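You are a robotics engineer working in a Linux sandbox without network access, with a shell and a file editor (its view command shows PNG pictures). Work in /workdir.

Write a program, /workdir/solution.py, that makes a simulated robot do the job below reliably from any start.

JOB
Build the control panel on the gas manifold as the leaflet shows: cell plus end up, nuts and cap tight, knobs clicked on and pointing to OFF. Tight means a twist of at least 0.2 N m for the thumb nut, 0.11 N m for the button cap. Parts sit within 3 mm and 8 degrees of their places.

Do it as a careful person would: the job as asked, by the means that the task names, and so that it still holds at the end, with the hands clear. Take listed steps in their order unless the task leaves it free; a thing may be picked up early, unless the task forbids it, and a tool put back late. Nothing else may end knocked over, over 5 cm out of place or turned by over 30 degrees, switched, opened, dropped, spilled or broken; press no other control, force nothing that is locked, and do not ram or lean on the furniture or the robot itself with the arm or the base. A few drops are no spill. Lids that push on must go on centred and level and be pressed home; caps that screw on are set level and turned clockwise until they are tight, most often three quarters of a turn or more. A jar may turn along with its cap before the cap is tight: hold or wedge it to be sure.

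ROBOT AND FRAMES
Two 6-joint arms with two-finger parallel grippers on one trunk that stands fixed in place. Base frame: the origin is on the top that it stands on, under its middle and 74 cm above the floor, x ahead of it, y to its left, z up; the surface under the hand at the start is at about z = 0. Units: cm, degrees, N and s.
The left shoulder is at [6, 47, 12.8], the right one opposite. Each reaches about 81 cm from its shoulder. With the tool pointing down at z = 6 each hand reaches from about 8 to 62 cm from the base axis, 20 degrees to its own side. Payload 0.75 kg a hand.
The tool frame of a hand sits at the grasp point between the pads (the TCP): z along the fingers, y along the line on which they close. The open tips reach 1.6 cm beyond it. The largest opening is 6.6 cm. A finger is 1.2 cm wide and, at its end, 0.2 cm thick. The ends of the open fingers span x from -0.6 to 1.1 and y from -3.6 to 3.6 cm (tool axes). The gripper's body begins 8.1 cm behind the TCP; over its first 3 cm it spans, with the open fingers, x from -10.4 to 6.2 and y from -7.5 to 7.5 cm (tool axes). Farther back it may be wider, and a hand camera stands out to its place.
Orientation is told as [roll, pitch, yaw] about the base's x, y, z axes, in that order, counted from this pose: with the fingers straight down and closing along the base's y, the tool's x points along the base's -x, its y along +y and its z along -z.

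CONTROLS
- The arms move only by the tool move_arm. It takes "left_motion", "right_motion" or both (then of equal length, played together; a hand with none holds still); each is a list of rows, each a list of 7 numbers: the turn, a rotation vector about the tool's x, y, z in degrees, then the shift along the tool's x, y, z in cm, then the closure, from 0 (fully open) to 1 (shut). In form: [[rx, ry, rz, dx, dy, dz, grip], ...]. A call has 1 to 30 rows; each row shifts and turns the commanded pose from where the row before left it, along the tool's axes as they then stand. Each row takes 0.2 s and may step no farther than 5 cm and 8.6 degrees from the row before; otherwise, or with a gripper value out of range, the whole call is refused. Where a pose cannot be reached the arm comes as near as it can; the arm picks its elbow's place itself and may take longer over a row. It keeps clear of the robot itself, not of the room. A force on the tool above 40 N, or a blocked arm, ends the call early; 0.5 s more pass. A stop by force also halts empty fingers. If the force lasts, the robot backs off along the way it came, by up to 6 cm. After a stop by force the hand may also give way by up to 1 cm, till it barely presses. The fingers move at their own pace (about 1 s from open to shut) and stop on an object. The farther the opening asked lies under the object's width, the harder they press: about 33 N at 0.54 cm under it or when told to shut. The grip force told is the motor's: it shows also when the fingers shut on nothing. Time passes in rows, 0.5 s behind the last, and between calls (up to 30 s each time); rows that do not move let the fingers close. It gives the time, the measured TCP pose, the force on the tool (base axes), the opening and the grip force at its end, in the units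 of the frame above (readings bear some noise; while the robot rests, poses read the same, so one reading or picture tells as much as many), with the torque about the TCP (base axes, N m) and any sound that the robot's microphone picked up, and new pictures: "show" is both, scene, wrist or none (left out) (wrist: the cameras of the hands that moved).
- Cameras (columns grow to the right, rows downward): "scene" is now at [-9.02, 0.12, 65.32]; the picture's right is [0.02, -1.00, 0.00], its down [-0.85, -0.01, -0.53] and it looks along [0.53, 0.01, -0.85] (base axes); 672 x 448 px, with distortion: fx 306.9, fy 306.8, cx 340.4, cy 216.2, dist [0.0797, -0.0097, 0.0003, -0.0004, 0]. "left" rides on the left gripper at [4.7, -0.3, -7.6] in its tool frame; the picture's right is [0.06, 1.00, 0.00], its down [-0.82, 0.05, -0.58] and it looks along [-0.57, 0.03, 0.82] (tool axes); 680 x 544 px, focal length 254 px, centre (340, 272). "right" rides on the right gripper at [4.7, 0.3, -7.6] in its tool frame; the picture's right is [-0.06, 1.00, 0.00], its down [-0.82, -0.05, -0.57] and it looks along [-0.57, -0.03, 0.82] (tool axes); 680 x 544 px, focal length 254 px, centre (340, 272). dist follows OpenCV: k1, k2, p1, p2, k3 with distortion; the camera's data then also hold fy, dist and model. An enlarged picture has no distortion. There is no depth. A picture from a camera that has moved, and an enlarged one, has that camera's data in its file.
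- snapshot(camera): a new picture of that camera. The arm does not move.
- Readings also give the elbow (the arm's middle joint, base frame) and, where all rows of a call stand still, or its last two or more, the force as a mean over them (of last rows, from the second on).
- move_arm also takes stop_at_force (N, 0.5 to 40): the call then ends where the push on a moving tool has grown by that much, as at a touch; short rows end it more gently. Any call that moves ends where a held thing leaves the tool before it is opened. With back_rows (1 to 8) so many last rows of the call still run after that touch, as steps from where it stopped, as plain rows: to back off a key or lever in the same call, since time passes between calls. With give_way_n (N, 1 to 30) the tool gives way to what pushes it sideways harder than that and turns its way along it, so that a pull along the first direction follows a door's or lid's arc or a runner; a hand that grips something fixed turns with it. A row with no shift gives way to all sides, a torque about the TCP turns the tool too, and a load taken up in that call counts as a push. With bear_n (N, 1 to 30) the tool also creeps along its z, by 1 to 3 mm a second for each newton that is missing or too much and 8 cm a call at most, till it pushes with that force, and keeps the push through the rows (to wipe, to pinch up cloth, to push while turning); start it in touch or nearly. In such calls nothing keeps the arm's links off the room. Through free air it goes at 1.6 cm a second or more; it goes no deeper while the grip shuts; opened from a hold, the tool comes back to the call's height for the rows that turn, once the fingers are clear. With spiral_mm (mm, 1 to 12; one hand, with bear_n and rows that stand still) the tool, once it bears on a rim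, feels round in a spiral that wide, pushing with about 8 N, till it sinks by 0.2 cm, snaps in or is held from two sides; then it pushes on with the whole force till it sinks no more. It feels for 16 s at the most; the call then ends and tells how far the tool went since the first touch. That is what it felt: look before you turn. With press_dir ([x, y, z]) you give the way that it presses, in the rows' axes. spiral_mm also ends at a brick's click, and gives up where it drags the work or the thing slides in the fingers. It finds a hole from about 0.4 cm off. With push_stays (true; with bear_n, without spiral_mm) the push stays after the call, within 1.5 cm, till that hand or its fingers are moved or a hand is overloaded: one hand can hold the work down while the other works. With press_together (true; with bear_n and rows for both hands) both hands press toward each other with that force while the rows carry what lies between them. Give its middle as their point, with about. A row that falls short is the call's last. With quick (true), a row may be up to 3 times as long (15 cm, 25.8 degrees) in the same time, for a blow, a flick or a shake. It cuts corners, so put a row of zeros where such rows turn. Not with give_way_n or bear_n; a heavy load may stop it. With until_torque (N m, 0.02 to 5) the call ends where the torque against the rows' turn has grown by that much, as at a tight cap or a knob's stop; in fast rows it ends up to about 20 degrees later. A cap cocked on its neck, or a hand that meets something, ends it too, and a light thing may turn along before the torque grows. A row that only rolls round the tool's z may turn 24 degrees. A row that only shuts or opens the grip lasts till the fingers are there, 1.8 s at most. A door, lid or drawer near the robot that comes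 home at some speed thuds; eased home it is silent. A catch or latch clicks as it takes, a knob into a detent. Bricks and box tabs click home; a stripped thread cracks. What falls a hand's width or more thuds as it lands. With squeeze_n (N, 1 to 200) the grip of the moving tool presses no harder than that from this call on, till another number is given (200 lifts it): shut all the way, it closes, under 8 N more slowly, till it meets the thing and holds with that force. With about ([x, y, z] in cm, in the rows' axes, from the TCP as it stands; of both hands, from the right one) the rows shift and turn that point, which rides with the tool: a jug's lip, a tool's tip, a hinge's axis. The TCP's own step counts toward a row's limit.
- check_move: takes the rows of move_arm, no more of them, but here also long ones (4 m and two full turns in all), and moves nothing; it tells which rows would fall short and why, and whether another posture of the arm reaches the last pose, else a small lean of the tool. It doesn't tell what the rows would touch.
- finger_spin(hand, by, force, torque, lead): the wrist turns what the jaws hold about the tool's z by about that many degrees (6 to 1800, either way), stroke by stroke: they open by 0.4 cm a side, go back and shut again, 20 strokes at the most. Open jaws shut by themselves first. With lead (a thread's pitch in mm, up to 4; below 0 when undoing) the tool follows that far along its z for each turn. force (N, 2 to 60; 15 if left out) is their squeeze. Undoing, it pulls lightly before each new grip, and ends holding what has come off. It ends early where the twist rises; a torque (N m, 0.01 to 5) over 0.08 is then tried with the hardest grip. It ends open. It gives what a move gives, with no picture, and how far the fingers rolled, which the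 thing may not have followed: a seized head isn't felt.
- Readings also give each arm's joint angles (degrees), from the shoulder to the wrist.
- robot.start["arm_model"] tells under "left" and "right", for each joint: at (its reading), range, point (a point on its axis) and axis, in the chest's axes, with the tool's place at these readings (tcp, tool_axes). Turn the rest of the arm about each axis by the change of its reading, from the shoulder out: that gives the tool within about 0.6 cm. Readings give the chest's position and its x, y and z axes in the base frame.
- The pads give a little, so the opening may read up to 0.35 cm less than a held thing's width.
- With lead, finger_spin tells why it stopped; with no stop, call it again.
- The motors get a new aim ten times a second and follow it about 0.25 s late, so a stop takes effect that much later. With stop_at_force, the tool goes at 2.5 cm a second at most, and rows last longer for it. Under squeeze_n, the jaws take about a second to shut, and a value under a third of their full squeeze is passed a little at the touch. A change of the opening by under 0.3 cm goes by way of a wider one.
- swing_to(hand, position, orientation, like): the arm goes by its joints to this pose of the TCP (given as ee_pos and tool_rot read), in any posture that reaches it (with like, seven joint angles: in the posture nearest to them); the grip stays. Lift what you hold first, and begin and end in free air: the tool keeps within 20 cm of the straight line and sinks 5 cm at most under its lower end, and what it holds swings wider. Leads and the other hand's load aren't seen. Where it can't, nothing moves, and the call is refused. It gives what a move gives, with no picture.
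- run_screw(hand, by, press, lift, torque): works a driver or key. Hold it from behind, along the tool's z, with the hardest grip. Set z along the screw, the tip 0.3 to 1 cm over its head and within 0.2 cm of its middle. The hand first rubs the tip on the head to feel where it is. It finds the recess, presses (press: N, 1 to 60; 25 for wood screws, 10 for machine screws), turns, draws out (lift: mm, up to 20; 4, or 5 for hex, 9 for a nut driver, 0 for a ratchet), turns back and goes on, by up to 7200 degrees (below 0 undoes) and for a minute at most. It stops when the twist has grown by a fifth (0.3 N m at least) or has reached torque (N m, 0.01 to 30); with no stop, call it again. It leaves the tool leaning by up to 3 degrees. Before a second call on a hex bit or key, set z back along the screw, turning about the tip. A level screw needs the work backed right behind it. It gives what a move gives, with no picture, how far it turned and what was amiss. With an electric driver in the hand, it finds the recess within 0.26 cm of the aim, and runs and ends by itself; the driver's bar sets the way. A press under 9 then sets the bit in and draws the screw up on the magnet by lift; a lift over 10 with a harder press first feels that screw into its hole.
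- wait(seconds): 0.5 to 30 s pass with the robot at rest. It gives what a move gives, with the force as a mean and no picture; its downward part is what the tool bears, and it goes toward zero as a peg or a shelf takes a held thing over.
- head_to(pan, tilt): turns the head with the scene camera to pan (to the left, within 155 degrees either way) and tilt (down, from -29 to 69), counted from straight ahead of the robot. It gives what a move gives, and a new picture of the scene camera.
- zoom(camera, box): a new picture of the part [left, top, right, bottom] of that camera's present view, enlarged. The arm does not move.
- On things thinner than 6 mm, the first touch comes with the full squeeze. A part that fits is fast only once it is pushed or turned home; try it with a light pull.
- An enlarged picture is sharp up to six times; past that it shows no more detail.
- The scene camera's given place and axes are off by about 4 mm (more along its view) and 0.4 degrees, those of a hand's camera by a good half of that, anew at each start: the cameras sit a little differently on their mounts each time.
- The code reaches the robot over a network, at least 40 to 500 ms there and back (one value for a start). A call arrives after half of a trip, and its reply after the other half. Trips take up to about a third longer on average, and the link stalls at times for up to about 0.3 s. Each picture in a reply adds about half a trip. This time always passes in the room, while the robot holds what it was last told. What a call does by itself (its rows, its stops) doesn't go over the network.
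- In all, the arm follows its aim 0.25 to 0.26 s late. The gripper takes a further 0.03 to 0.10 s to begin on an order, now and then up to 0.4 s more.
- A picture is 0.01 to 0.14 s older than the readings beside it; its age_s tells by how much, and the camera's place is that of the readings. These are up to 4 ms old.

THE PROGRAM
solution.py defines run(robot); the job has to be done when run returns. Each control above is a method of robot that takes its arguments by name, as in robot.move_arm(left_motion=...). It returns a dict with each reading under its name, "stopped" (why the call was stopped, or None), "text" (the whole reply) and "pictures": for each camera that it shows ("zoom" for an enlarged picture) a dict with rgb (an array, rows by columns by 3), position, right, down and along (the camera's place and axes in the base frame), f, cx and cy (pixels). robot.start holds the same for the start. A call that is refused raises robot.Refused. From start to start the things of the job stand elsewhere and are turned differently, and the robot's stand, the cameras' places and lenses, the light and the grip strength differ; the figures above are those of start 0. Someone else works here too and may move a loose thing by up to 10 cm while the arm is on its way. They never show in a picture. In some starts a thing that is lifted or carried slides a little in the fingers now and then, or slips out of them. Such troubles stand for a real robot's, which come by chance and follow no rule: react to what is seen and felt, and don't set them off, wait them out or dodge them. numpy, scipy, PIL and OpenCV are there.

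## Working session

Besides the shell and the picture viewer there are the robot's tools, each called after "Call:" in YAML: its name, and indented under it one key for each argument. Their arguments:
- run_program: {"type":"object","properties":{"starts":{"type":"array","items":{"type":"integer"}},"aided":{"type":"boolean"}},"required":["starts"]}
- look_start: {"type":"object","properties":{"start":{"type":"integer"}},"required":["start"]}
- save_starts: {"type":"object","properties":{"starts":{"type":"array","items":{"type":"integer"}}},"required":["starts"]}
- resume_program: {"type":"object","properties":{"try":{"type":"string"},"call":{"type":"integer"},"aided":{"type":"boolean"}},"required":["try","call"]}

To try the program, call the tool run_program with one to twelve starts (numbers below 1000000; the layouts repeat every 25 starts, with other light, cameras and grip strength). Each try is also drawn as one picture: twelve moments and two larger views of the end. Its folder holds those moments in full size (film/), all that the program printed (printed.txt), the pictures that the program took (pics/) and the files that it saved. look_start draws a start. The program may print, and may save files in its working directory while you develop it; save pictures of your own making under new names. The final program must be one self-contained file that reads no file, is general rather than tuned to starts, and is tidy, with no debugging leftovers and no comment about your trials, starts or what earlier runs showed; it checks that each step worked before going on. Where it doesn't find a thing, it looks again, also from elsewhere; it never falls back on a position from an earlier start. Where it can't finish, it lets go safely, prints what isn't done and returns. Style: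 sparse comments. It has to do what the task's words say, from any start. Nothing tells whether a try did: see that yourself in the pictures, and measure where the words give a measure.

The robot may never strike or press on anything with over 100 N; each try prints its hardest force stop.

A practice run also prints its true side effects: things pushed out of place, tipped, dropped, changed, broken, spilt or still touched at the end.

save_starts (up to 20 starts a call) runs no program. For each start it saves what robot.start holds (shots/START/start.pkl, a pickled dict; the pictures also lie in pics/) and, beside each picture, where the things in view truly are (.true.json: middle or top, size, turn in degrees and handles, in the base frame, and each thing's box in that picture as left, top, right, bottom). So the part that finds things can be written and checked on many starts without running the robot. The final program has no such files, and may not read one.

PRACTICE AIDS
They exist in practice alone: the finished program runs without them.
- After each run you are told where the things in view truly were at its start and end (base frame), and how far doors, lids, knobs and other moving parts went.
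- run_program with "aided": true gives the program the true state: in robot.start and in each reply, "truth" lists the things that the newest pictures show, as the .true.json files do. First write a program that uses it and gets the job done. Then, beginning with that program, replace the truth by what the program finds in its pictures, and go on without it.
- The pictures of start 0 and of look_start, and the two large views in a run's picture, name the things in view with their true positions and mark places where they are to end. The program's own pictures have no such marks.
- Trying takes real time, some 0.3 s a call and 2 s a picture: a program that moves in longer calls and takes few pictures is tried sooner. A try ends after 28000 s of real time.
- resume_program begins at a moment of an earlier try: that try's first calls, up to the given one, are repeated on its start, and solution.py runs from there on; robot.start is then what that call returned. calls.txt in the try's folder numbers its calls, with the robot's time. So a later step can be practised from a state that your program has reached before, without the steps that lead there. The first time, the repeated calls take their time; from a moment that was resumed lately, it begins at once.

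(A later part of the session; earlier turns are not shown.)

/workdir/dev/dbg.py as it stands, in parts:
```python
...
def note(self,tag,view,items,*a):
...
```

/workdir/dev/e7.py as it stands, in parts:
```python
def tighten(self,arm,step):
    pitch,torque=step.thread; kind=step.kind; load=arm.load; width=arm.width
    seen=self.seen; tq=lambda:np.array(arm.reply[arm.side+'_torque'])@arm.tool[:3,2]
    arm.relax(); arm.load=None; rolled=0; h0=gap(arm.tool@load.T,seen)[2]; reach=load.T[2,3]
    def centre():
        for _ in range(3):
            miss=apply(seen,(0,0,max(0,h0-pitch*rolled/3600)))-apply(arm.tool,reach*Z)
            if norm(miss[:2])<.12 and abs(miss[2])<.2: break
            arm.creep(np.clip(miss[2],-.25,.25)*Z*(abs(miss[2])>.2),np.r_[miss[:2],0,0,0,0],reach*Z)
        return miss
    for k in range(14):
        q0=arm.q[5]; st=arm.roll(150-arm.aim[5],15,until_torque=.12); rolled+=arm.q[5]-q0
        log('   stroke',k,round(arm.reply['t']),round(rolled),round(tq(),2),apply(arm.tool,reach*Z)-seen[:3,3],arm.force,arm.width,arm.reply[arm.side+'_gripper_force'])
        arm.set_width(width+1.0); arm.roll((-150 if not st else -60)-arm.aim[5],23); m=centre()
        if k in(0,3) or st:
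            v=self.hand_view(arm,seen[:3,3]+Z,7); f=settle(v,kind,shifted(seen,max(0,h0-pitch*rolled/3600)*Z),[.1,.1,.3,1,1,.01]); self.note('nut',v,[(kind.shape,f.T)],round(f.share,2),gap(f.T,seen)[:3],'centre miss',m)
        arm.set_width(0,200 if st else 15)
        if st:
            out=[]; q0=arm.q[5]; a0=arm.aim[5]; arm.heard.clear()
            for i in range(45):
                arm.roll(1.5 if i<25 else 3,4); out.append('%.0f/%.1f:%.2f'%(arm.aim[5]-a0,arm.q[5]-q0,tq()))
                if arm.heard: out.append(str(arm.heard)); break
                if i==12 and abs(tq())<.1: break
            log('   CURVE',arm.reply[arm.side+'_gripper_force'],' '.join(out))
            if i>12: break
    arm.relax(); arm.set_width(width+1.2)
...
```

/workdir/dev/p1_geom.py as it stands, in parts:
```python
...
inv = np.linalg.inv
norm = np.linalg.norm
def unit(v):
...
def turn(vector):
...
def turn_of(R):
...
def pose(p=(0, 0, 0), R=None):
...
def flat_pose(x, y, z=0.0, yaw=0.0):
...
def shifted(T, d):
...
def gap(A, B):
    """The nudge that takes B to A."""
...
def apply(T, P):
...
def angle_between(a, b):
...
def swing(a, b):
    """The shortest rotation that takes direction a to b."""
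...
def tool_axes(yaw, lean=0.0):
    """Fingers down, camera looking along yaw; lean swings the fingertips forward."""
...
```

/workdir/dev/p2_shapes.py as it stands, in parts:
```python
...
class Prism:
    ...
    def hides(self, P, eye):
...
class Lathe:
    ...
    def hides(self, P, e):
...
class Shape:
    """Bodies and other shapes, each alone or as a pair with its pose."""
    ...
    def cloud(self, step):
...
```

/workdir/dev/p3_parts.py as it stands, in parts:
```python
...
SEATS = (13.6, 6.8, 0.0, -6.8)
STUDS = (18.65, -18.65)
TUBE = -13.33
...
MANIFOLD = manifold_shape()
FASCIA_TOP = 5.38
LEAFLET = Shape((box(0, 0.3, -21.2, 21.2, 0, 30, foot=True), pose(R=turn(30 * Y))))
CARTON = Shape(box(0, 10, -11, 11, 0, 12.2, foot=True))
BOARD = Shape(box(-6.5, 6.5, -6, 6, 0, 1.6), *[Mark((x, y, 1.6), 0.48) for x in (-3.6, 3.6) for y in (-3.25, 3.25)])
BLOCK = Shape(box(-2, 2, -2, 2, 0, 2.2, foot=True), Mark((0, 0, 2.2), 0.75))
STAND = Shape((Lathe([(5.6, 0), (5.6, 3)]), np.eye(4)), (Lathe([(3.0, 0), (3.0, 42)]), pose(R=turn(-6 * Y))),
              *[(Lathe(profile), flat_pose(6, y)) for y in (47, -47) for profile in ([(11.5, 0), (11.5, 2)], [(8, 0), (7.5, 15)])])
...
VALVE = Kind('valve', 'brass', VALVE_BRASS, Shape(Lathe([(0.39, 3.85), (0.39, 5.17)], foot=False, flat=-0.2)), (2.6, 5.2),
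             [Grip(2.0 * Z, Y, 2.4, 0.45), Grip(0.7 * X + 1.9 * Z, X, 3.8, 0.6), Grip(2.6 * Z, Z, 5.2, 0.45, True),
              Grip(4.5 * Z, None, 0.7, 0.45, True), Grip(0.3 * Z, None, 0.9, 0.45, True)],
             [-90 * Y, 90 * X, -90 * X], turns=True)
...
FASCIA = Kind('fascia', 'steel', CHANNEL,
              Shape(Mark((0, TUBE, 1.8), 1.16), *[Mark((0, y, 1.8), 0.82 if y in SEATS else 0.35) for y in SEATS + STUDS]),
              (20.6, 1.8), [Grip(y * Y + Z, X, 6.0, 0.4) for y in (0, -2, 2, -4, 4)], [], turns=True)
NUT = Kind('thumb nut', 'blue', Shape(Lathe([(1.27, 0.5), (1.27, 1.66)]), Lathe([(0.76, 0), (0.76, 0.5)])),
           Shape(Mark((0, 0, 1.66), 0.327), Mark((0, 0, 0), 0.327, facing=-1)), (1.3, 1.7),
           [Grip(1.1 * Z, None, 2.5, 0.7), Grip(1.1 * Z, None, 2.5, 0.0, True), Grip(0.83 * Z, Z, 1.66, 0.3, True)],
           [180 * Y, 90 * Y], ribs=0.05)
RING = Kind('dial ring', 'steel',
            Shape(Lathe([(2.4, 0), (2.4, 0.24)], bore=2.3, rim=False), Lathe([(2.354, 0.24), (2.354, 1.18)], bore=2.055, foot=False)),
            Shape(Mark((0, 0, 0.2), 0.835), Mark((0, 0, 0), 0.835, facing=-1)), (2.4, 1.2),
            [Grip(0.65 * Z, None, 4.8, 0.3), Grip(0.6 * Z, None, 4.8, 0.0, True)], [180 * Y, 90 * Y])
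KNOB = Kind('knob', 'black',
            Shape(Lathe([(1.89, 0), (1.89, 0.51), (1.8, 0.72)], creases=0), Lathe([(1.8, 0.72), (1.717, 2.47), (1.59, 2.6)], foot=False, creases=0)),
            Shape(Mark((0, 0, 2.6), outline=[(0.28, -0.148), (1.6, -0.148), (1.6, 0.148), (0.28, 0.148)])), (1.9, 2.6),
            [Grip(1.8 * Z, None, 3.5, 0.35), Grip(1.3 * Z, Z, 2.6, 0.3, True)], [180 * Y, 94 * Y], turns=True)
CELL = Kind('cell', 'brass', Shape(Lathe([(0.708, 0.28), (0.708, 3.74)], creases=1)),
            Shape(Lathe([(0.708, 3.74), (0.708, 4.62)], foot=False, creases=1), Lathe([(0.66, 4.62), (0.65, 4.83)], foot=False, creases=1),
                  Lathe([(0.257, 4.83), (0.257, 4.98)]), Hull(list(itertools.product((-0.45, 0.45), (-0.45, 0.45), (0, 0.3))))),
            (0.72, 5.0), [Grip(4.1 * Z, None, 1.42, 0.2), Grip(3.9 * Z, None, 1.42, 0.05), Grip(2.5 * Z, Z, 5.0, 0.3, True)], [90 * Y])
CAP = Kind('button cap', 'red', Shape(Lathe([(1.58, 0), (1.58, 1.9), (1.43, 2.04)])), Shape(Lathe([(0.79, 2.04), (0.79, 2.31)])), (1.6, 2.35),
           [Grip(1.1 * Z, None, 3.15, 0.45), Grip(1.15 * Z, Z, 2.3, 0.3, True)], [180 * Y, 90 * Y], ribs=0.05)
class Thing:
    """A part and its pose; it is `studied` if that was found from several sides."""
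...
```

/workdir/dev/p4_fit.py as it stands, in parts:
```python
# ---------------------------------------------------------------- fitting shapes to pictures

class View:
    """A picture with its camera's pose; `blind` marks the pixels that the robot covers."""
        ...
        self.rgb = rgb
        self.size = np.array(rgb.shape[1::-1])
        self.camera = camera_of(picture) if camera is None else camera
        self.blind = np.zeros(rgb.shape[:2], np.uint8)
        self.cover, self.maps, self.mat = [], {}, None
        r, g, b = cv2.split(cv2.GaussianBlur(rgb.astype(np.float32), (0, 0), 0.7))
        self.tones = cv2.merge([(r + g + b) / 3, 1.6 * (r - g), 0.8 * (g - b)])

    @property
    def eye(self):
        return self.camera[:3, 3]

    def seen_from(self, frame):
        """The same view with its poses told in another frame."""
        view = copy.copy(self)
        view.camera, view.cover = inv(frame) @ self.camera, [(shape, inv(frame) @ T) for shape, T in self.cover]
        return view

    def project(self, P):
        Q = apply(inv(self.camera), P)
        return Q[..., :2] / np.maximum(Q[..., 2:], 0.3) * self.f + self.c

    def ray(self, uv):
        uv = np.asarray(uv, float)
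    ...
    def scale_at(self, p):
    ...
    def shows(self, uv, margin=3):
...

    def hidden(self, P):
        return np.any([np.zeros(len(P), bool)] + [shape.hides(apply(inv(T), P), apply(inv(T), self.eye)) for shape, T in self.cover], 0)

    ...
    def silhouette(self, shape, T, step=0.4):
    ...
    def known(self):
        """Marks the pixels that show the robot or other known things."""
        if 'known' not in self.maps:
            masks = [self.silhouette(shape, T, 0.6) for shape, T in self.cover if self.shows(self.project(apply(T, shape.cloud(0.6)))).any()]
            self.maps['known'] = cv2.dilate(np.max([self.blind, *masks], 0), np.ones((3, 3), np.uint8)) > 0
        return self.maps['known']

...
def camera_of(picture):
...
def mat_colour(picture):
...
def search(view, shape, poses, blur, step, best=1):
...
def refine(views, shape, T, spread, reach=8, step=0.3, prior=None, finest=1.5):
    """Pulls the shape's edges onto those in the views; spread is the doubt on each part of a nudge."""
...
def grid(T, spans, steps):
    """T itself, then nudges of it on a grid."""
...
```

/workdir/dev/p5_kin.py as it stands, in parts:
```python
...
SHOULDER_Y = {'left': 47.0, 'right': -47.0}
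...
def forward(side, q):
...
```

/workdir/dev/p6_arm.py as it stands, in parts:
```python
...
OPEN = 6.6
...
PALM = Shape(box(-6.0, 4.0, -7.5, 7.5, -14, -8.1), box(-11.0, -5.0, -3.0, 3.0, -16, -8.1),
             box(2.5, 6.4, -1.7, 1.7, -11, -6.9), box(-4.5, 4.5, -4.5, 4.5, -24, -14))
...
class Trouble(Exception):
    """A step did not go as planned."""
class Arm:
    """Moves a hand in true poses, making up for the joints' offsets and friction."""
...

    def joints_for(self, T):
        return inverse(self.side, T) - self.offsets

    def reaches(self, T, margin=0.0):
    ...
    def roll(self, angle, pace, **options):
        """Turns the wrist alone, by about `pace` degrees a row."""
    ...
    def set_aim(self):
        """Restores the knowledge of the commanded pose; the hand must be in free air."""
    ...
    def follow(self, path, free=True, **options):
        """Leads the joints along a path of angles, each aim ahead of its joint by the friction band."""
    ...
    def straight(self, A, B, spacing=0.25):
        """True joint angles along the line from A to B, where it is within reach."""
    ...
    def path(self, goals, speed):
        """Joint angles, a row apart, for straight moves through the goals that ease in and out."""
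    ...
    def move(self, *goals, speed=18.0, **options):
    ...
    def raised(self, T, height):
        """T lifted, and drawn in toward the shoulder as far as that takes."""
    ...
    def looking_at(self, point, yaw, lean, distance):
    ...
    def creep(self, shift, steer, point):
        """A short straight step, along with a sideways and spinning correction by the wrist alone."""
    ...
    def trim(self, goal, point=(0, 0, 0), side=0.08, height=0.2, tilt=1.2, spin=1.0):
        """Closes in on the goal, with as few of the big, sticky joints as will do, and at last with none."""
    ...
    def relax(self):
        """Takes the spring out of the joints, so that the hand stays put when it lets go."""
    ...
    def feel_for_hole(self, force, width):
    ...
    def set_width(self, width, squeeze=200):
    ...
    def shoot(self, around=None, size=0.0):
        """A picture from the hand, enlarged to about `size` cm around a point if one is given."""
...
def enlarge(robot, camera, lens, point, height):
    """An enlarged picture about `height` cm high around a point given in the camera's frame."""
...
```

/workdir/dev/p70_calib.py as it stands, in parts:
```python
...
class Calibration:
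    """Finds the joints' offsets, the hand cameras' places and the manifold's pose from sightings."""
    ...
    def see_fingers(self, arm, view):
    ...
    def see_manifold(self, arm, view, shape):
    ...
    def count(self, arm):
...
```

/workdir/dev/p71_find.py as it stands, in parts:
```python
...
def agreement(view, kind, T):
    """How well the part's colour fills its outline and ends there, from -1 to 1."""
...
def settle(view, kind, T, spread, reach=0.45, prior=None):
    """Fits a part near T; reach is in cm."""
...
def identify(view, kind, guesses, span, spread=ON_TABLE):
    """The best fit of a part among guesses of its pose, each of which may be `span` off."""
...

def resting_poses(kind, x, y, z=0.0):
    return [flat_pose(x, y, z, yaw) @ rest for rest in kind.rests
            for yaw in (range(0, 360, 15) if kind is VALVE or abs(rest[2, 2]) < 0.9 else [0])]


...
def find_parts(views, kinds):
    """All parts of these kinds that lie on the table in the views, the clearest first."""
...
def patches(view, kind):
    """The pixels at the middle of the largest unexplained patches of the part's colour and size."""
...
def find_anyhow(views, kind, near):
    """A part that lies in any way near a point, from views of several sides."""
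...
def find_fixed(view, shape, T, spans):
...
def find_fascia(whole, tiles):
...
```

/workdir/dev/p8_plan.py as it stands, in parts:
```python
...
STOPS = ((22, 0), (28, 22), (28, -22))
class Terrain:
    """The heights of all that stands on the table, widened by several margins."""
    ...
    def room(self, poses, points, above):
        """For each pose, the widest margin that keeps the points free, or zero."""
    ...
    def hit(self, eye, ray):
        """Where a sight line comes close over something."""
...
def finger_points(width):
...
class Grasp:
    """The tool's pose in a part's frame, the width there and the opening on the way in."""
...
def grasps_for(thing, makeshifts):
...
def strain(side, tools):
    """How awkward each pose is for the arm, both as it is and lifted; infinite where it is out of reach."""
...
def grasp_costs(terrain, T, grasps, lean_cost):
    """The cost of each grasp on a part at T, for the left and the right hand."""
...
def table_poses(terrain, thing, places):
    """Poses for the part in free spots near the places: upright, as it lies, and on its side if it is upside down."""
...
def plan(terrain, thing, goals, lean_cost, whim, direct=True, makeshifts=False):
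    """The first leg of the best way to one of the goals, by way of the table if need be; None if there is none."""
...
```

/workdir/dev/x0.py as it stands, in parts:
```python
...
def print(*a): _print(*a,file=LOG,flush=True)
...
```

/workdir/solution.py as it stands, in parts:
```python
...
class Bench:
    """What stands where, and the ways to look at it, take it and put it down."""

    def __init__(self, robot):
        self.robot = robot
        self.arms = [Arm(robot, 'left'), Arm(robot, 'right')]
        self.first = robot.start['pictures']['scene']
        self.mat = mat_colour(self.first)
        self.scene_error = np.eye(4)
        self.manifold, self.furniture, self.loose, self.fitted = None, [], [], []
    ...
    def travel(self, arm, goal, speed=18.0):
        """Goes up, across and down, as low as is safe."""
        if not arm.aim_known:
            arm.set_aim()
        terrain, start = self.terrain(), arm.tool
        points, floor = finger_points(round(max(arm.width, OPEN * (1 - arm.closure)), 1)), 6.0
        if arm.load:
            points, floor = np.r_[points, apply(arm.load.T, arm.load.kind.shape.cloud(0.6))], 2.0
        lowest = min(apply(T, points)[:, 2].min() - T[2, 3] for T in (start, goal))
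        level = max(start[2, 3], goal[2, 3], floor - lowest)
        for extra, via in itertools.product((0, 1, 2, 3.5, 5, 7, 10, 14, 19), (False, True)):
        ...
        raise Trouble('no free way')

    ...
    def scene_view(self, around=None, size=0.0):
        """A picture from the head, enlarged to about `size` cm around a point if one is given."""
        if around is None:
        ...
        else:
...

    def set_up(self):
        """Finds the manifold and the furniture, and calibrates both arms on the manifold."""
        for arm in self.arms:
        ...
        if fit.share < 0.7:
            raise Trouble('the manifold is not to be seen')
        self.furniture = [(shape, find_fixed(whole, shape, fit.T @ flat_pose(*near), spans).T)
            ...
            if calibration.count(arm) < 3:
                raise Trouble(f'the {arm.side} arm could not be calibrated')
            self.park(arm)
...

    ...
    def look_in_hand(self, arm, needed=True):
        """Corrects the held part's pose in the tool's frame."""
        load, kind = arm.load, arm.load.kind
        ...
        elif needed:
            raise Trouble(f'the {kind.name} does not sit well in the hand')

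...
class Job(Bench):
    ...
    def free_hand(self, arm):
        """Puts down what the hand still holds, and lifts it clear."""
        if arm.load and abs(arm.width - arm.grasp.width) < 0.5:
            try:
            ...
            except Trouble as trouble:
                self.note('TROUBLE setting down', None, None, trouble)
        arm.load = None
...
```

```bash
cd /workdir/dev; cat > p90_bench.py <<'E'
# ---------------------------------------------------------------- the bench

FURNITURE = ((LEAFLET, (15.5, 2), (5, 8, 9)), (CARTON, (24, -44), (6, 8, 12)),
             (BOARD, (-8.3, -30.7), (5, 5, 6)), (BLOCK, (10, -27.5), (5, 5, 6)))
CALIBRATION_LOOKS = ((12, 0, 10), (14, -50, 0), (10, 45, 20), (6, 90, 25), (12, 90, 0), (14, 135, 0), (12, 180, 10))
COUNTS = {VALVE: 4, FASCIA: 1, NUT: 2, RING: 4, KNOB: 4, CELL: 1, CAP: 1}
IN_HAND = [0.25, 0.05, 0.2, 1.5, 5, 4]


class Bench:
    """What stands where, and the ways to look at it, take it and put it down."""

    def __init__(self, robot):
        self.robot = robot
        self.arms = [Arm(robot, 'left'), Arm(robot, 'right')]
        self.first = robot.start['pictures']['scene']
        self.mat = mat_colour(self.first)
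        self.scene_error, self.manifold = np.eye(4), np.eye(4)
        self.furniture, self.loose, self.fitted, self.misjudged = [], [], [], []
        self.ground, self.taken_from, self.last_spot = Terrain([(STAND, np.eye(4))]), None, None

    def assembly(self):
        return Shape(MANIFOLD, *[(thing.kind.shape, thing.T) for thing in self.fitted])

    def terrain(self, without=None):
        items = [(thing.kind.shape, thing.T) for thing in self.loose if thing is not without]
        return Terrain(items + [(thing.kind.shape, self.manifold @ thing.T) for thing in self.fitted], self.ground)

    def lacking(self, kind):
        return COUNTS[kind] - sum(thing.kind is kind for thing in self.loose + self.fitted)

    def travel(self, arm, goal, speed=18.0):
        """Goes up, across and down, as low as is safe."""
        if not arm.aim_known:
            arm.set_aim()
        terrain, start = self.terrain(), arm.tool
        points, floor = finger_points(round(max(arm.width, OPEN * (1 - arm.closure)), 1)), 6.0
        if arm.load:
            points, floor = np.r_[points, apply(arm.load.T, arm.load.kind.shape.cloud(0.6))], 2.0
        lowest = min(apply(T, points)[:, 2].min() - T[2, 3] for T in (start, goal))
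        base = max(start[2, 3], goal[2, 3], floor - lowest)
        levels = base + np.array([0, 1, 2, 3.5, 5, 7, 10, -4, -8, -12, 14, 19])
        for margin, level, via in itertools.product((0.8, 0.2), levels, (False, True)):
            ends = [start, *[pose((24, SHOULDER_Y[arm.side] / 2, 0), goal[:3, :3])] * via, goal]
            way = [arm.raised(T, max(0, level - T[2, 3])) for T in ends]
            if not all(arm.reaches(T) for T in way[1:]):
                continue
            poses = np.array([forward(arm.side, q) for A, B in zip(way, way[1:]) for q in arm.straight(A, B, 0.8)])
            if terrain.room(poses, points, 1.0).min() >= margin and terrain.room(poses, PALM.cloud(2.0), 1.5).min() > margin:
                first, last = (arm.raised(T, np.clip(level - T[2, 3], 0, 4)) for T in (start, goal))
                bends = [[T] * int(norm(T[:2, 3] - U[:2, 3]) > 0.2) for T, U in ((first, way[0]), (last, way[-1]))]
                return arm.move(*bends[0], *way, *bends[1], goal, speed=speed)
        raise Trouble('there is no free way')

    def park(self, arm):
        goal = pose((27, SHOULDER_Y[arm.side], 24), tool_axes(0))
        if norm(arm.tool[:3, 3] - goal[:3, 3]) > 3:
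            self.travel(arm, goal)

    def use(self, arm):
        for other in self.arms:
            if other is not arm:
                self.park(other)
        return arm

    # ------------------------------------------------------------ looking

    def scene_view(self, around=None, size=0.0):
        """A picture from the head, enlarged to about `size` cm around a point if one is given."""
        if around is None:
            picture = self.robot.snapshot(camera='scene')['pictures']['scene']
        else:
            picture = enlarge(self.robot, 'scene', self.first, apply(inv(camera_of(self.first)), around), size)
        view = View(picture, self.scene_error @ camera_of(picture))
        view.mat = self.mat
        return view

    def scene_tiles(self):
        for arm in self.arms:
            self.park(arm)
        tiles = [self.scene_view((x, y, 0), size) for x, size in ((50, 48), (18, 40)) for y in (29, -29)]
        for view in tiles:
            view.add_cover([(STAND, np.eye(4)), (self.assembly(), self.manifold)] + self.furniture)
        return tiles

    def hand_view(self, arm, around=None, size=0.0, without=None, panel=True):
        view = arm.shoot(around, size)
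        view.add_cover([(thing.kind.shape, thing.T) for thing in self.loose if thing is not without]
                       + self.furniture + [(self.assembly(), self.manifold)] * panel)
        return view

    def overviews(self, point):
        yield self.scene_view()
        yield self.scene_view(point, 50)
        for arm, yaw in zip(self.arms, (-45, 45)):
            self.travel(self.use(arm), arm.looking_at(point, yaw, 15, 34))
            yield arm.shoot()

    def set_up(self):
        """Finds the manifold and the furniture, and calibrates both arms on the manifold."""
        for arm in self.arms:
            self.park(arm)
        whole, middle = self.scene_view(), flat_pose(36, 0)
        fits = (find_fixed(view, MANIFOLD, middle, (14, 14, 12)) for view in self.overviews(middle[:3, 3]))
        guess = next((fit.T for fit in fits if fit.share > 0.7), None)
        if guess is None:
            raise Trouble('the manifold is not to be seen')
        self.furniture = [(shape, find_fixed(whole, shape, guess @ flat_pose(*near), spans).T) for shape, near, spans in FURNITURE]
        self.ground = Terrain([(STAND, np.eye(4)), (MANIFOLD, guess)] + self.furniture)
        calibration = Calibration(self.arms, guess)
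        for arm, s in zip(self.arms, (1, -1)):
            fingers_seen = False
            for y, yaw, lean in CALIBRATION_LOOKS:
                if not fingers_seen:
                    fingers_seen = calibration.see_fingers(arm, arm.shoot(apply(arm.tool, Z), 8))
                point = apply(calibration.manifold, (0, s * y, 3))
                goal = arm.looking_at(point, -s * yaw, lean, 22)
                if arm.reaches(goal, 3):
                    self.travel(self.use(arm), goal)
                    calibration.see_manifold(arm, arm.shoot(point, 30), MANIFOLD)
            self.note('calibrated', None, None, arm.side, fingers_seen, calibration.count(arm), arm.offsets)
            if calibration.count(arm) < 3:
                raise Trouble(f'the {arm.side} arm could not be calibrated')
        self.manifold = calibration.manifold
        self.scene_error = self.manifold @ inv(find_fixed(whole, MANIFOLD, self.manifold, (2, 2, 3)).T)
        self.furniture = [(shape, self.scene_error @ T) for shape, T in self.furniture]
        self.ground = Terrain([(STAND, np.eye(4)), (MANIFOLD, self.manifold)] + self.furniture)

    def survey(self):
        """Finds the loose parts from the head; those that it misses stay where they were last seen."""
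        tiles, before = self.scene_tiles(), self.loose
        self.loose = [thing for thing in before if thing.studied]
        if self.lacking(FASCIA):
            self.admit([find_fascia(self.scene_view(), tiles)], 0.6)
        for view in tiles:
            view.add_cover([(thing.kind.shape, thing.T) for thing in self.loose])
        self.admit(find_parts(tiles, [kind for kind in COUNTS if kind is not FASCIA]), 1.1)
        for thing in before:
            if self.lacking(thing.kind) > 0:
                self.admit([Thing(thing.kind, thing.T, 1.0)], 0)

    def admit(self, things, least):
        for thing in things:
            others = self.loose + [other for other in self.misjudged if other.kind is thing.kind]
            if thing.score > least and all(norm(thing.middle - other.middle) > 2 for other in others):
                self.loose.append(thing)

    def look_round(self, point, distance, count):
        """Brings a hand in turn to poses that look at the point from well apart, and yields its arm."""
        terrain, assembly = self.terrain(), self.assembly()
        near = apply(inv(self.manifold), grid(pose(point + Z), [1, 1, 1, 0, 0, 0], [1] * 6)[:, :3, 3])
        options = []
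        for arm in self.arms:
            goals = np.array([arm.looking_at(point, yaw, lean, d) for yaw in range(0, 360, 20)
                              for lean in (0, 12, 24) for d in (distance, distance + 5)])
            eyes = (goals @ arm.mount)[:, :3, 3]
            free = (terrain.room(goals, finger_points(OPEN), 2) > 1) & (terrain.room(goals, PALM.cloud(2.0), 2.5) > 1)
            hidden = np.array([assembly.hides(near, eye).mean() for eye in apply(inv(self.manifold), eyes)])
            costs = np.where(free, strain(arm.side, goals) + 8 * hidden + 0.2 * norm(eyes - point, axis=1), np.inf)
            options.append((np.isfinite(costs).sum(), arm, goals, costs, unit(eyes - point)))
        _, arm, goals, costs, sights = max(options, key=lambda option: option[0])
        for _ in range(count):
            best = costs.argmin()
            if np.isfinite(costs[best]):
                arm.closure = 0.0
                self.travel(self.use(arm), goals[best])
                yield arm
                costs += 8 * np.exp(-(norm(sights - sights[best], axis=1) / 0.6) ** 2)

    def locate(self, kind, point):
        """Studies a spot from several sides, and gives the part that lies there, if any."""
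        size = 2 * kind.radius + 11
        views = [self.hand_view(arm, point, size) for arm in self.look_round(point, max(20, size / 1.7), 3)]
        if not views:
            return None
        thing = find_anyhow(views, kind, point)
        for view in views:
            self.note('locate', view, [(kind.shape, thing.T)], kind.name, round(thing.score, 2), thing.middle, thing.T[2, :3], round(thing.floor, 2))
        known = [other.middle for other in self.loose] + [apply(self.manifold, other.middle) for other in self.fitted if other.kind is kind]
        if thing.score < 1.1 or any(norm(thing.middle - middle) < 0.9 for middle in known):
            return None
        self.loose.append(thing)
        return thing

    def leads(self, kind):
        """Spots where a lost part may lie, the likeliest first."""
        terrain = self.terrain()

        def spots(view):
            return [terrain.hit(view.eye, view.ray(uv)) for uv in patches(view, kind)] if kind is not FASCIA else []

        def spots_near(point):
            return [spot for arm in self.look_round(np.array(point), 27, 1) for spot in spots(self.hand_view(arm))]

        if self.last_spot is not None:
            yield from sorted(spots_near(self.last_spot), key=lambda spot: norm(spot - self.last_spot))[:2]
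            yield self.last_spot
        for view in self.scene_tiles():
            view.add_cover([(thing.kind.shape, thing.T) for thing in self.loose])
            yield from spots(view)
        for side in (1, -1):
            for x, y in ((45, 10), (25, 10), (25, 32), (50, 30), (45, 52)):
                yield from spots_near((x, side * y, 0.0))
        yield from apply(self.manifold, [(0, y, 4) for y in np.linspace(-17, 17, 6)])

    def hunt(self, kind):
        tried = []
        for spot in self.leads(kind):
            if all(norm(spot[:2] - other[:2]) > 3 for other in tried):
                tried.append(spot)
                if self.locate(kind, spot):
                    return
        self.misjudged.clear()

    def look_again(self, arm, thing, afresh=False):
        """Corrects a loose part's pose and tells whether it is there; afresh, it may rest in any way near its place."""
        kind, span = thing.kind, 1.5 if afresh else 0.4
        view = self.hand_view(arm, thing.middle, 2 * (kind.radius + span) + 2, thing)
        guesses = [thing.T]
        if afresh and kind is FASCIA:
            guesses += [thing.T @ flat_pose(0, y, 0, yaw) for y in range(-9, 10, 3) for yaw in (0, 180)]
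        elif afresh and not thing.studied:
            guesses += resting_poses(kind, *thing.middle[:2])
        found = identify(view, kind, guesses, span, [1, 1, 0.15, 0.01, 0.01, 10])
        self.note('look', view, [(kind.shape, found.T)], kind.name, round(found.score, 2), gap(found.T, thing.T))
        if found.score + 0.2 * (not found.upright) < (1.3 if afresh and not thing.studied else 0.95):
            return False
        if not (kind.turns and (kind is not KNOB or found.upright)) and angle_between(thing.T[:3, 2], found.T[:3, 2]) < 30:
            found.T[:3, :3] = swing(thing.T[:3, 2], found.T[:3, 2]) @ thing.T[:3, :3]
        thing.T = found.T
        return True

    def look_in_hand(self, arm, needed=True):
        """Corrects the held part's pose in the tool's frame."""
        load, kind = arm.load, arm.load.kind
        view = arm.shoot(apply(arm.tool, load.middle), 2 * kind.radius + 5)
        view.add_cover([(self.assembly(), self.manifold)])
        view = view.seen_from(view.tool)
        fit = settle(view, kind, load.T, IN_HAND, 0.35)
        if fit.share < 0.75:
            pads = pose(1.2 * Z)
            tilted = [pads @ pose(R=turn(a * Y)) @ inv(pads) @ load.T for a in np.linspace(-1, 1, 11) * min(25, 120 / kind.radius)]
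            starts = [search(view, kind.shape, grid(T, [1, 0, 1, 0, 0, 0], [0.1] * 6), 8, kind.radius / 12)[0] for T in tilted]
            fit = max([fit] + [settle(view, kind, T, IN_HAND, 0.25) for T in starts],
                      key=lambda f: f.share + agreement(view, kind, f.T) + 0.08 * (f is fit))
        self.note('hand', view, [(kind.shape, fit.T)], round(fit.share, 2), gap(fit.T, load.T), arm.width)
        if fit.share > 0.5:
            load.T = fit.T
        elif needed:
            raise Trouble(f'the {kind.name} does not sit well in the hand')

    # ------------------------------------------------------------ taking and putting down

    def give_up_on(self, thing, reason):
        self.loose.remove(thing)
        self.misjudged.append(thing)
        self.last_spot = thing.middle
        raise Trouble(reason)

    def grip(self, arm, thing, grasp):
        """Takes hold of the part. Gives False if it lies otherwise than was planned for."""
        planned, name = thing.T @ grasp.T, thing.kind.name
        arm.closure = 1 - grasp.opening / OPEN
        self.travel(arm, arm.raised(planned, 6.5))
        if not self.look_again(arm, thing, afresh=True):
            self.give_up_on(thing, f'the {name} is not where it was')
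        change = gap(thing.T @ grasp.T, planned)
        if norm(change[:3]) > 1.2 or norm(change[3:]) > 12:
            return False
        arm.move(arm.raised(thing.T @ grasp.T, 5), arm.raised(thing.T @ grasp.T, 2.2), speed=8, stop_at_force=16)
        if not self.look_again(arm, thing):
            self.give_up_on(thing, f'the {name} is not where it was')
        goal = thing.T @ grasp.T
        arm.move(goal, speed=4, stop_at_force=14)
        arm.trim(goal, 1.3 * Z)
        for _ in range(6):
            if arm.miss(goal, 1.3 * Z)[2] < -0.2 and arm.force[2] < 6:
                arm.creep(-0.15 * Z, arm.miss(goal, 1.3 * Z), 1.3 * Z)
        arm.set_width(0)
        self.note('grip', None, None, inv(goal)[:3, :3] @ arm.miss(goal, 1.3 * Z)[:3], arm.width, arm.reply[arm.side + '_gripper_force'], arm.force)
        if not arm.holds(grasp):
            self.give_up_on(thing, f'the grip missed the {name}')
        held = inv(arm.tool) @ thing.T
        arm.load = Thing(thing.kind, shifted(held, -apply(held @ grasp.T, 1.2 * Z)[1] * Y))
        arm.grasp, self.taken_from = grasp, thing
        self.loose.remove(thing)
        return True

    def costs_for_load(self, arm, poses, lean_cost):
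        """What it costs the hand to bring the held part to each of the poses."""
        grasp, terrain = arm.grasp, self.terrain()
        slid = gap(arm.load.T, inv(grasp.T))
        if norm(slid[:3]) > 0.6 or norm(slid[3:]) > 7:
            grasp = Grasp(inv(arm.load.T), grasp.width)
        return np.array([grasp_costs(terrain, T, [grasp], lean_cost)[self.arms.index(arm), 0] for T in poses])

    def lower(self, arm, place, steer_to, floor, force):
        """Lowers the held part in steps till it bears or is `floor` over the place."""
        for _ in range(40):
            miss = gap(place, arm.tool @ arm.load.T)
            if -miss[2] < floor or arm.force[2] > force:
                break
            steer = 0.7 * miss * (1, 1, 0, 0, 0, 1) * (-miss[2] > steer_to and arm.force[2] < 3)
            arm.creep(-0.25 * Z, steer, arm.load.T[:3, 3])
        self.note('lowered', None, None, -miss, arm.force, _)

    def let_go(self, arm):
        arm.relax()
        arm.set_width(arm.grasp.opening)
        arm.load = None
        arm.move(arm.raised(arm.tool, 4), speed=6, free=False)

    def set_down(self, arm, stop=None):
        """Puts the held part on the table: at the stop, or else where that is easiest."""
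        load, taken = arm.load, self.taken_from
        if stop is None or not np.isfinite(self.costs_for_load(arm, [stop], 0.5)[0]):
            stops = [taken.T] * int(taken.floor < 0.6 or load.kind is FASCIA)
            stops += table_poses(self.terrain(), taken, STOPS) if load.kind is not FASCIA else []
            ways = np.array([norm(T[:2, 3] - arm.tool[:2, 3]) for T in stops])
            stop = stops[(self.costs_for_load(arm, stops, 0.5) + 0.03 * ways).argmin()]
        self.travel(arm, arm.raised(stop @ inv(load.T), 1.5), speed=14)
        self.look_in_hand(arm, needed=False)
        goal = shifted(stop @ inv(load.T), 0.7 * Z)
        arm.move(goal, speed=4)
        arm.trim(goal, load.T[:3, 3], side=0.4, height=0.4, tilt=1.0, spin=3)
        self.lower(arm, stop, np.inf, -0.9, 4.5)
        thing = Thing(load.kind, pose((*(arm.tool @ load.T)[:2, 3], stop[2, 3]), stop[:3, :3]), 9)
        self.loose.append(thing)
        self.let_go(arm)
        if not self.look_again(arm, thing, afresh=True):
            self.give_up_on(thing, f'the {load.kind.name} did not stay where it was put')

    def free_hand(self, arm):
        """Puts down what the hand still holds, and lifts it clear."""
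        if arm.load and arm.holds(arm.grasp):
            try:
                arm.move(arm.raised(arm.tool, 2), speed=5, free=False)
                self.set_down(arm)
            except (Trouble, self.robot.Refused) as trouble:
                self.note('TROUBLE setting down', None, None, trouble)
                if arm.load:
                    self.touch_down(arm)
        arm.load = None
        arm.set_width(min(OPEN, arm.width + 1.2))
        arm.follow(arm.path([arm.raised(arm.tool, 4)], 5), free=False)

    def touch_down(self, arm):
        """Lowers the held part onto whatever is under it."""
        height = Thing(arm.load.kind, arm.tool @ arm.load.T).floor
        arm.follow(arm.path([shifted(arm.tool, -height * Z)], 2.5), free=False, stop_at_force=10)


E
cat > p95_job.py <<'E'
# ---------------------------------------------------------------- the job

class Step:
    """A step of the leaflet.

    Heights count from the part's place: at `entry` it first meets its guides, under `home` it is in,
    and it is not lowered past `floor`. A thread is the twist asked for and the strokes that it takes.
    """

    def __init__(self, kind, places, entry, home, push, lean_cost, floor=-0.5, thread=None):
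        self.kind, self.places, self.entry, self.home = kind, [flat_pose(0, y, z) for y, z in places], entry, home
        self.push, self.lean_cost, self.floor, self.thread = push, lean_cost, floor, thread


STEPS = (Step(VALVE, [(y, 2.1) for y in SEATS], 1.2, 0.3, 10, 1.5),
         Step(FASCIA, [(0, FASCIA_TOP - FASCIA.height)], 1.9, 0.3, 7, 4),
         Step(NUT, [(y, FASCIA_TOP) for y in STUDS], 1.4, 1.05, 6, 1e4, thread=(0.2, 8)),
         Step(RING, [(y, FASCIA_TOP) for y in SEATS], 0.7, 0.3, 6, 1.5),
         Step(KNOB, [(y, 5.98) for y in SEATS], 1.35, 0.3, 12, 3),
         Step(CELL, [(TUBE, 1.9)], 4.65, 2.0, 7, 1.5, floor=1.45),
         Step(CAP, [(TUBE, 5.65)], 1.3, 0.75, 6, 1e4, thread=(0.11, 4)))
TRIES_PER_PART = 9


class Job(Bench):
    def __init__(self, robot):
        super().__init__(robot)
        self.setbacks, self.random, self.finished = 0, np.random.default_rng(0), None

    def open_places(self, step):
        return [T for T in step.places
                if not any(thing.kind is step.kind and norm(thing.T[:3, 3] - T[:3, 3]) < 1 for thing in self.fitted)]

    def sites(self, step):
        """The step's open places, turned in all the ways that the part may sit."""
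        return np.array([T @ flat_pose(0, 0, 0, yaw) for T in self.open_places(step)
                         for yaw in range(0, 1 if step.kind.turns else 360, 30)])

    def goals(self, step):
        return shifted(self.manifold, max(0, step.floor) * Z) @ self.sites(step)

    def site_under(self, step, T, height):
        """The open place that a part at T sits on, at most so high over it, or None."""
        for site in self.open_places(step):
            local = inv(self.manifold @ site) @ T
            tilt = norm(turn_of(local)) if step.kind.turns else angle_between(local[:3, 2], Z)
            if norm(local[:2, 3]) < 0.3 and local[2, 3] < height and tilt < 8:
                return site
        return None

    def boxed_in(self, thing):
        """Whether the finished panel would leave no good way to take the part."""
        x, y, _ = np.abs(apply(inv(self.manifold), thing.middle))
        if thing.kind is FASCIA or thing.score >= 9 or x > 11 or y > 29:
            return False
        return grasp_costs(self.finished, thing.T, grasps_for(thing, False), 0.5).min() > 4

    def next_leg(self, step):
        """The part to move next and the way: first any that would get boxed in, last any that hems in the one needed."""
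        boxed = [thing for thing in self.loose if self.boxed_in(thing) and self.lacking(thing.kind) >= 0]
        needed = sorted((thing for thing in self.loose if thing.kind is step.kind), key=lambda thing: -thing.score)
        hemming = [thing for thing in self.loose if any(0 < norm(thing.middle - other.middle) < 7 for other in needed)]
        for thing in sorted(boxed, key=lambda thing: thing.kind is not step.kind) + needed + hemming:
            own = next(other for other in STEPS if other.kind is thing.kind)
            direct = own is step and (thing.upright or thing.kind is not KNOB)
            if self.open_places(own) and (direct or thing.kind is not FASCIA):
                leg = plan(self.terrain(thing), thing, self.goals(own), own.lean_cost,
                           lambda shape: self.random.uniform(0, 0.3 * min(self.setbacks, 4), shape), direct)
                if leg:
                    return thing, leg
        raise Trouble(f'no {step.kind.name} ' + ('can be taken' if needed else 'is in sight'))

    def sight_site(self, arm, site):
        """Where a place on the manifold lies, as the hand's camera sees it."""
        guess = self.manifold @ site
        view = self.hand_view(arm, apply(guess, Z), max(12, 3 * arm.load.kind.radius), panel=False)
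        view.cover.append((arm.load.kind.shape, view.tool @ arm.load.T))
        shape, scale = Shape((self.assembly(), inv(site))), view.scale_at(guess[:3, 3])
        start = search(view, shape, grid(guess, [0.35, 0.35, 0, 0, 0, 0], [0.05] * 6), 3, 0.15)[0]
        fit = refine([view], shape, start, [0.2, 0.2, 0.1, 0.3, 0.3, 0.4], max(3, 0.12 * scale), 0.12, guess)
        self.note('site', view, [(shape, fit.T)], round(fit.share, 2), gap(fit.T, guess))
        if fit.share < 0.4:
            raise Trouble('the manifold does not look as it should')
        return fit.T

    def line_up(self, arm, site, height):
        """Brings the held part to `height` over its place, and gives the place as seen."""
        load = arm.load
        tool = self.manifold @ site @ inv(load.T)
        aside = -8 * self.manifold[:3, 0] if load.kind is FASCIA else -(load.kind.radius + 0.8) * unit(tool[:3, 0] * (1, 1, 0))
        clear = self.assembly().cloud(0.6)[:, 2].max() + 1.2 - site[2, 3]
        self.travel(arm, arm.raised(shifted(tool, aside), clear), speed=14)
        self.look_in_hand(arm)
        seen = self.sight_site(arm, site)
        arm.move(arm.raised(seen @ inv(load.T), clear), shifted(seen @ inv(load.T), height * Z), speed=4)
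        self.look_in_hand(arm)
        goal = shifted(seen @ inv(load.T), height * Z)
        arm.trim(goal, load.T[:3, 3], side=0.1, height=0.4, spin=0.2 if load.kind is FASCIA else 1.0)
        return seen

    def height_over(self, arm, seen):
        self.look_in_hand(arm, needed=False)
        return gap(arm.tool @ arm.load.T, seen)[2]

    def press_home(self, arm, step, seen):
        """Lowers the held part into its place, and tells whether it went in."""
        arm.heard.clear()
        self.lower(arm, seen, step.entry, step.floor, step.push)
        if not arm.clicked and self.height_over(arm, seen) > step.home:
            arm.feel_for_hole(step.push, 3)
            self.lower(arm, seen, np.inf, step.floor, step.push)
        if step.kind is KNOB and not arm.clicked:
            self.lower(arm, seen, np.inf, step.floor, 19)
        self.note('inserted', None, None, step.kind.name, gap(arm.tool @ arm.load.T, seen), arm.heard)
        return arm.clicked or self.height_over(arm, seen) < step.home

    def insert(self, arm, step):
        """Puts the held part into the open place that suits the hand best; gives that place, and the same as seen."""
        costs = self.costs_for_load(arm, self.goals(step), min(step.lean_cost, 10))
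        if step.thread:
            costs += arm.joints_for(self.goals(step) @ inv(arm.load.T))[:, 5] / 150
        if not np.isfinite(costs.min()):
            raise Trouble(f'the {step.kind.name} has slid in the hand')
        site = self.sites(step)[costs.argmin()]
        for _ in range(3):
            seen = self.line_up(arm, site, step.entry + 0.6)
            if step.thread and angle_between(arm.load.T[:3, 2], -Z) > 6:
                raise Trouble(f'the {step.kind.name} has slid in the hand')
            if self.press_home(arm, step, seen):
                return site, seen
            arm.move(arm.raised(arm.tool, step.entry + 1 - gap(arm.tool @ arm.load.T, seen)[2]), speed=3, free=False)
        raise Trouble(f'the {step.kind.name} does not go in')

    def tighten(self, arm, step, seen):
        """Screws the held part down stroke by stroke, and tightens it with the hardest grip."""
        torque, strokes = step.thread
        arm.relax()
        arm.load = None
        for stroke in range(2 * strokes):
            resists = arm.roll(150 - arm.aim[5], 15, until_torque=0.12) or arm.twist > 0.16 or stroke >= strokes
            self.note('stroke', None, None, stroke, round(arm.q[5]), round(arm.twist, 2), bool(resists), apply(arm.tool, Z) - seen[:3, 3], arm.width)
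            arm.set_width(arm.grasp.width + 0.9)
            arm.roll((-60 if resists else -150) - arm.aim[5], 23)
            upright = swing(arm.tool[:3, 2], -seen[:3, 2]) @ arm.tool[:3, :3]
            arm.trim(pose(apply(seen, (arm.grasp.T[2, 3] + 0.2) * Z), upright), Z, side=0.1, tilt=1.5, spin=10)
            arm.set_width(0, 200 if resists else 15)
            if not arm.holds(arm.grasp):
                break
            if resists and self.wrench(arm, torque):
                return
        raise Trouble(f'the {step.kind.name} does not get tight')

    def wrench(self, arm, torque):
        """Turns on in small steps, and tells whether the twist was borne; the wrist's friction shows in the readings."""
        borne, last = 0.0, 0.0
        for _ in range(25):
            arm.roll(3, 4)
            borne, last = max(borne, min(last, arm.twist)), arm.twist
            if borne > torque + 0.22:
                break
        self.note('wrench', None, None, 3 * _ + 3, round(borne, 2), arm.heard)
        return borne > torque + 0.13

    def check_fitted(self, arm, step, site, seen):
        """Makes sure that the part sits in its place: from where the hand is, or else from several sides."""
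        kind = step.kind
        view = self.hand_view(arm, apply(seen, kind.middle), 2 * kind.radius + 5)
        fits = [settle(view, kind, shifted(seen, h * Z), [0.1, 0.1, 0.4, 1, 1, 5], 0.25) for h in (0, 0.4)]
        fit = max(fits, key=lambda f: f.share)
        miss = gap(fit.T, seen)
        self.note('fitted', view, [(kind.shape, fit.T)], kind.name, round(fit.share, 2), miss)
        if fit.share < 0.6 or norm(miss[:2]) > 0.25 or miss[2] > 0.35 or norm(miss[3:]) > 6:
            thing = self.locate(kind, apply(seen, kind.middle))
            if not thing or self.site_under(step, thing.T, 0.35) is None:
                raise Trouble(f'the {kind.name} is not in its place')
            self.loose.remove(thing)
        self.fitted.append(Thing(kind, site))

    def advance(self, step):
        """Takes a part one leg on its way."""
        if self.lacking(step.kind) > 0:
            self.hunt(step.kind)
        thing, leg = self.next_leg(step)
        arm = self.use(self.arms[leg.hand])
        self.note('PLAN', None, None, thing.kind.name, arm.side, thing.middle, round(thing.T[2, 2], 1), '->', None if leg.stop is None else (leg.stop[:3, 3], round(leg.stop[2, 2], 1)), 'cost %.1f' % leg.cost, 'width', leg.grasp.width, 'lean %.0f' % angle_between((thing.T @ leg.grasp.T)[:3, 2], -Z))
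        thing.score += 1
        if not self.grip(arm, thing, leg.grasp):
            return
        site = self.site_under(step, thing.T, step.entry - 0.3) if thing.kind is step.kind else None
        if site is not None:
            seen = pose((*thing.T[:2, 3], apply(self.manifold, site[:3, 3])[2]), thing.T[:3, :3])
            self.press_home(arm, step, seen)
        else:
            arm.move(arm.raised(arm.tool, 2.0), speed=6)
            self.look_in_hand(arm)
            if leg.stop is not None:
                return self.set_down(arm, leg.stop)
            site, seen = self.insert(arm, step)
        if step.thread:
            self.tighten(arm, step, seen)
        self.let_go(arm)
        self.check_fitted(arm, step, site, seen)

    def get_ready(self):
        """Frees the hands and takes stock."""
        self.withdraw()
        if self.finished is None:
            self.set_up()
            parts = [(step.kind.shape, self.manifold @ T) for step in STEPS for T in step.places]
            self.finished = Terrain(parts, self.ground)
        self.survey()

    def withdraw(self):
        for arm in self.arms:
            if arm.load or arm.tool[2, 3] < 20:
                self.free_hand(arm)
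            self.park(arm)

    def build(self, ready=False):
        for step in STEPS:
            tries = 0
            while left := len(self.open_places(step)):
                if tries >= TRIES_PER_PART + 2 * (step is STEPS[0]):
                    return
                try:
                    if not ready:
                        self.get_ready()
                    ready = True
                    self.advance(step)
                except (Trouble, self.robot.Refused) as trouble:
                    print(f'Setback: {trouble}.')
                    self.note('TROUBLE', None, None, trouble)
                    self.setbacks, ready = self.setbacks + 1, False
                    self.last_spot = next((arm.lost_at for arm in self.arms if arm.lost_at is not None), self.last_spot)
                tries = tries + 1 if len(self.open_places(step)) == left else 0


E
python3 - <<'E'
def sub(f,*pairs):
    s=open(f).read()
    for a,b in pairs:
        assert s.count(a)==1,(f,a,s.count(a))
        s=s.replace(a,b)
    open(f,'w').write(s)
sub('p4_fit.py',("""            masks = [self.silhouette(shape, T, 0.6) for shape, T in self.cover if self.shows(self.project(apply(T, shape.cloud(0.6)))).any()]
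""","""            masks = [self.silhouette(shape, T, 0.6) for shape, T in self.cover]
"""),
("""    def hidden(self, P):""","""    def add_cover(self, items):
        self.cover = self.cover + [(shape, T) for shape, T in items if self.shows(self.project(apply(T, shape.cloud(0.6)))).any()]
        self.maps.pop('known', None)

    def hidden(self, P):"""))
sub('p6_arm.py',("""    def joints_for(self""","""    @property
    def clicked(self):
        return any('snap' in str(sound) or 'click' in str(sound) for sound in self.heard)

    def holds(self, grasp):
        return abs(self.width + 0.12 - grasp.width) < 0.35

    def joints_for(self"""))
sub('p95_job.py',("""                    self.last_spot = next((arm.lost_at for arm in self.arms if arm.lost_at is not None), self.last_spot)
""",""),
("""    def withdraw(self):
        for arm in self.arms:
            if arm.load or arm.tool[2, 3] < 20:
""","""    def withdraw(self):
        for arm in sorted(self.arms, key=lambda arm: abs(arm.tool[1, 3] - SHOULDER_Y[arm.side]), reverse=True):
            if arm.load or arm.tool[2, 3] < 20:
                self.last_spot = self.terrain().hit(apply(arm.tool, (0, 0, -8)), -Z) if self.last_spot is None else self.last_spot
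"""),
("""        thing, leg = self.next_leg(step)
""","""        self.last_spot = None
        thing, leg = self.next_leg(step)
"""))
sub('p71_find.py',("def resting_poses(kind, x, y, z=0.0):\n    return [flat_pose(x, y, z, yaw)","def resting_poses(kind, x, y):\n    return [flat_pose(x, y, 0, yaw)"))
E
grep -h "snap\|heard" ../runs/017*/log.txt | head -3 | cut -c1-200; grep -o "'heard': '[^']*'" -h ../runs/01[6-9]*/log.txt | sort | uniq -c
```

```text
       call 277 move_arm {} {'heard': 'snap'}
       call 280 snapshot {'camera': 'left'} {'taken': ''}
       call 283 snapshot {'camera': 'left'} {'taken': ''}
      1 'heard': 'snap'
```

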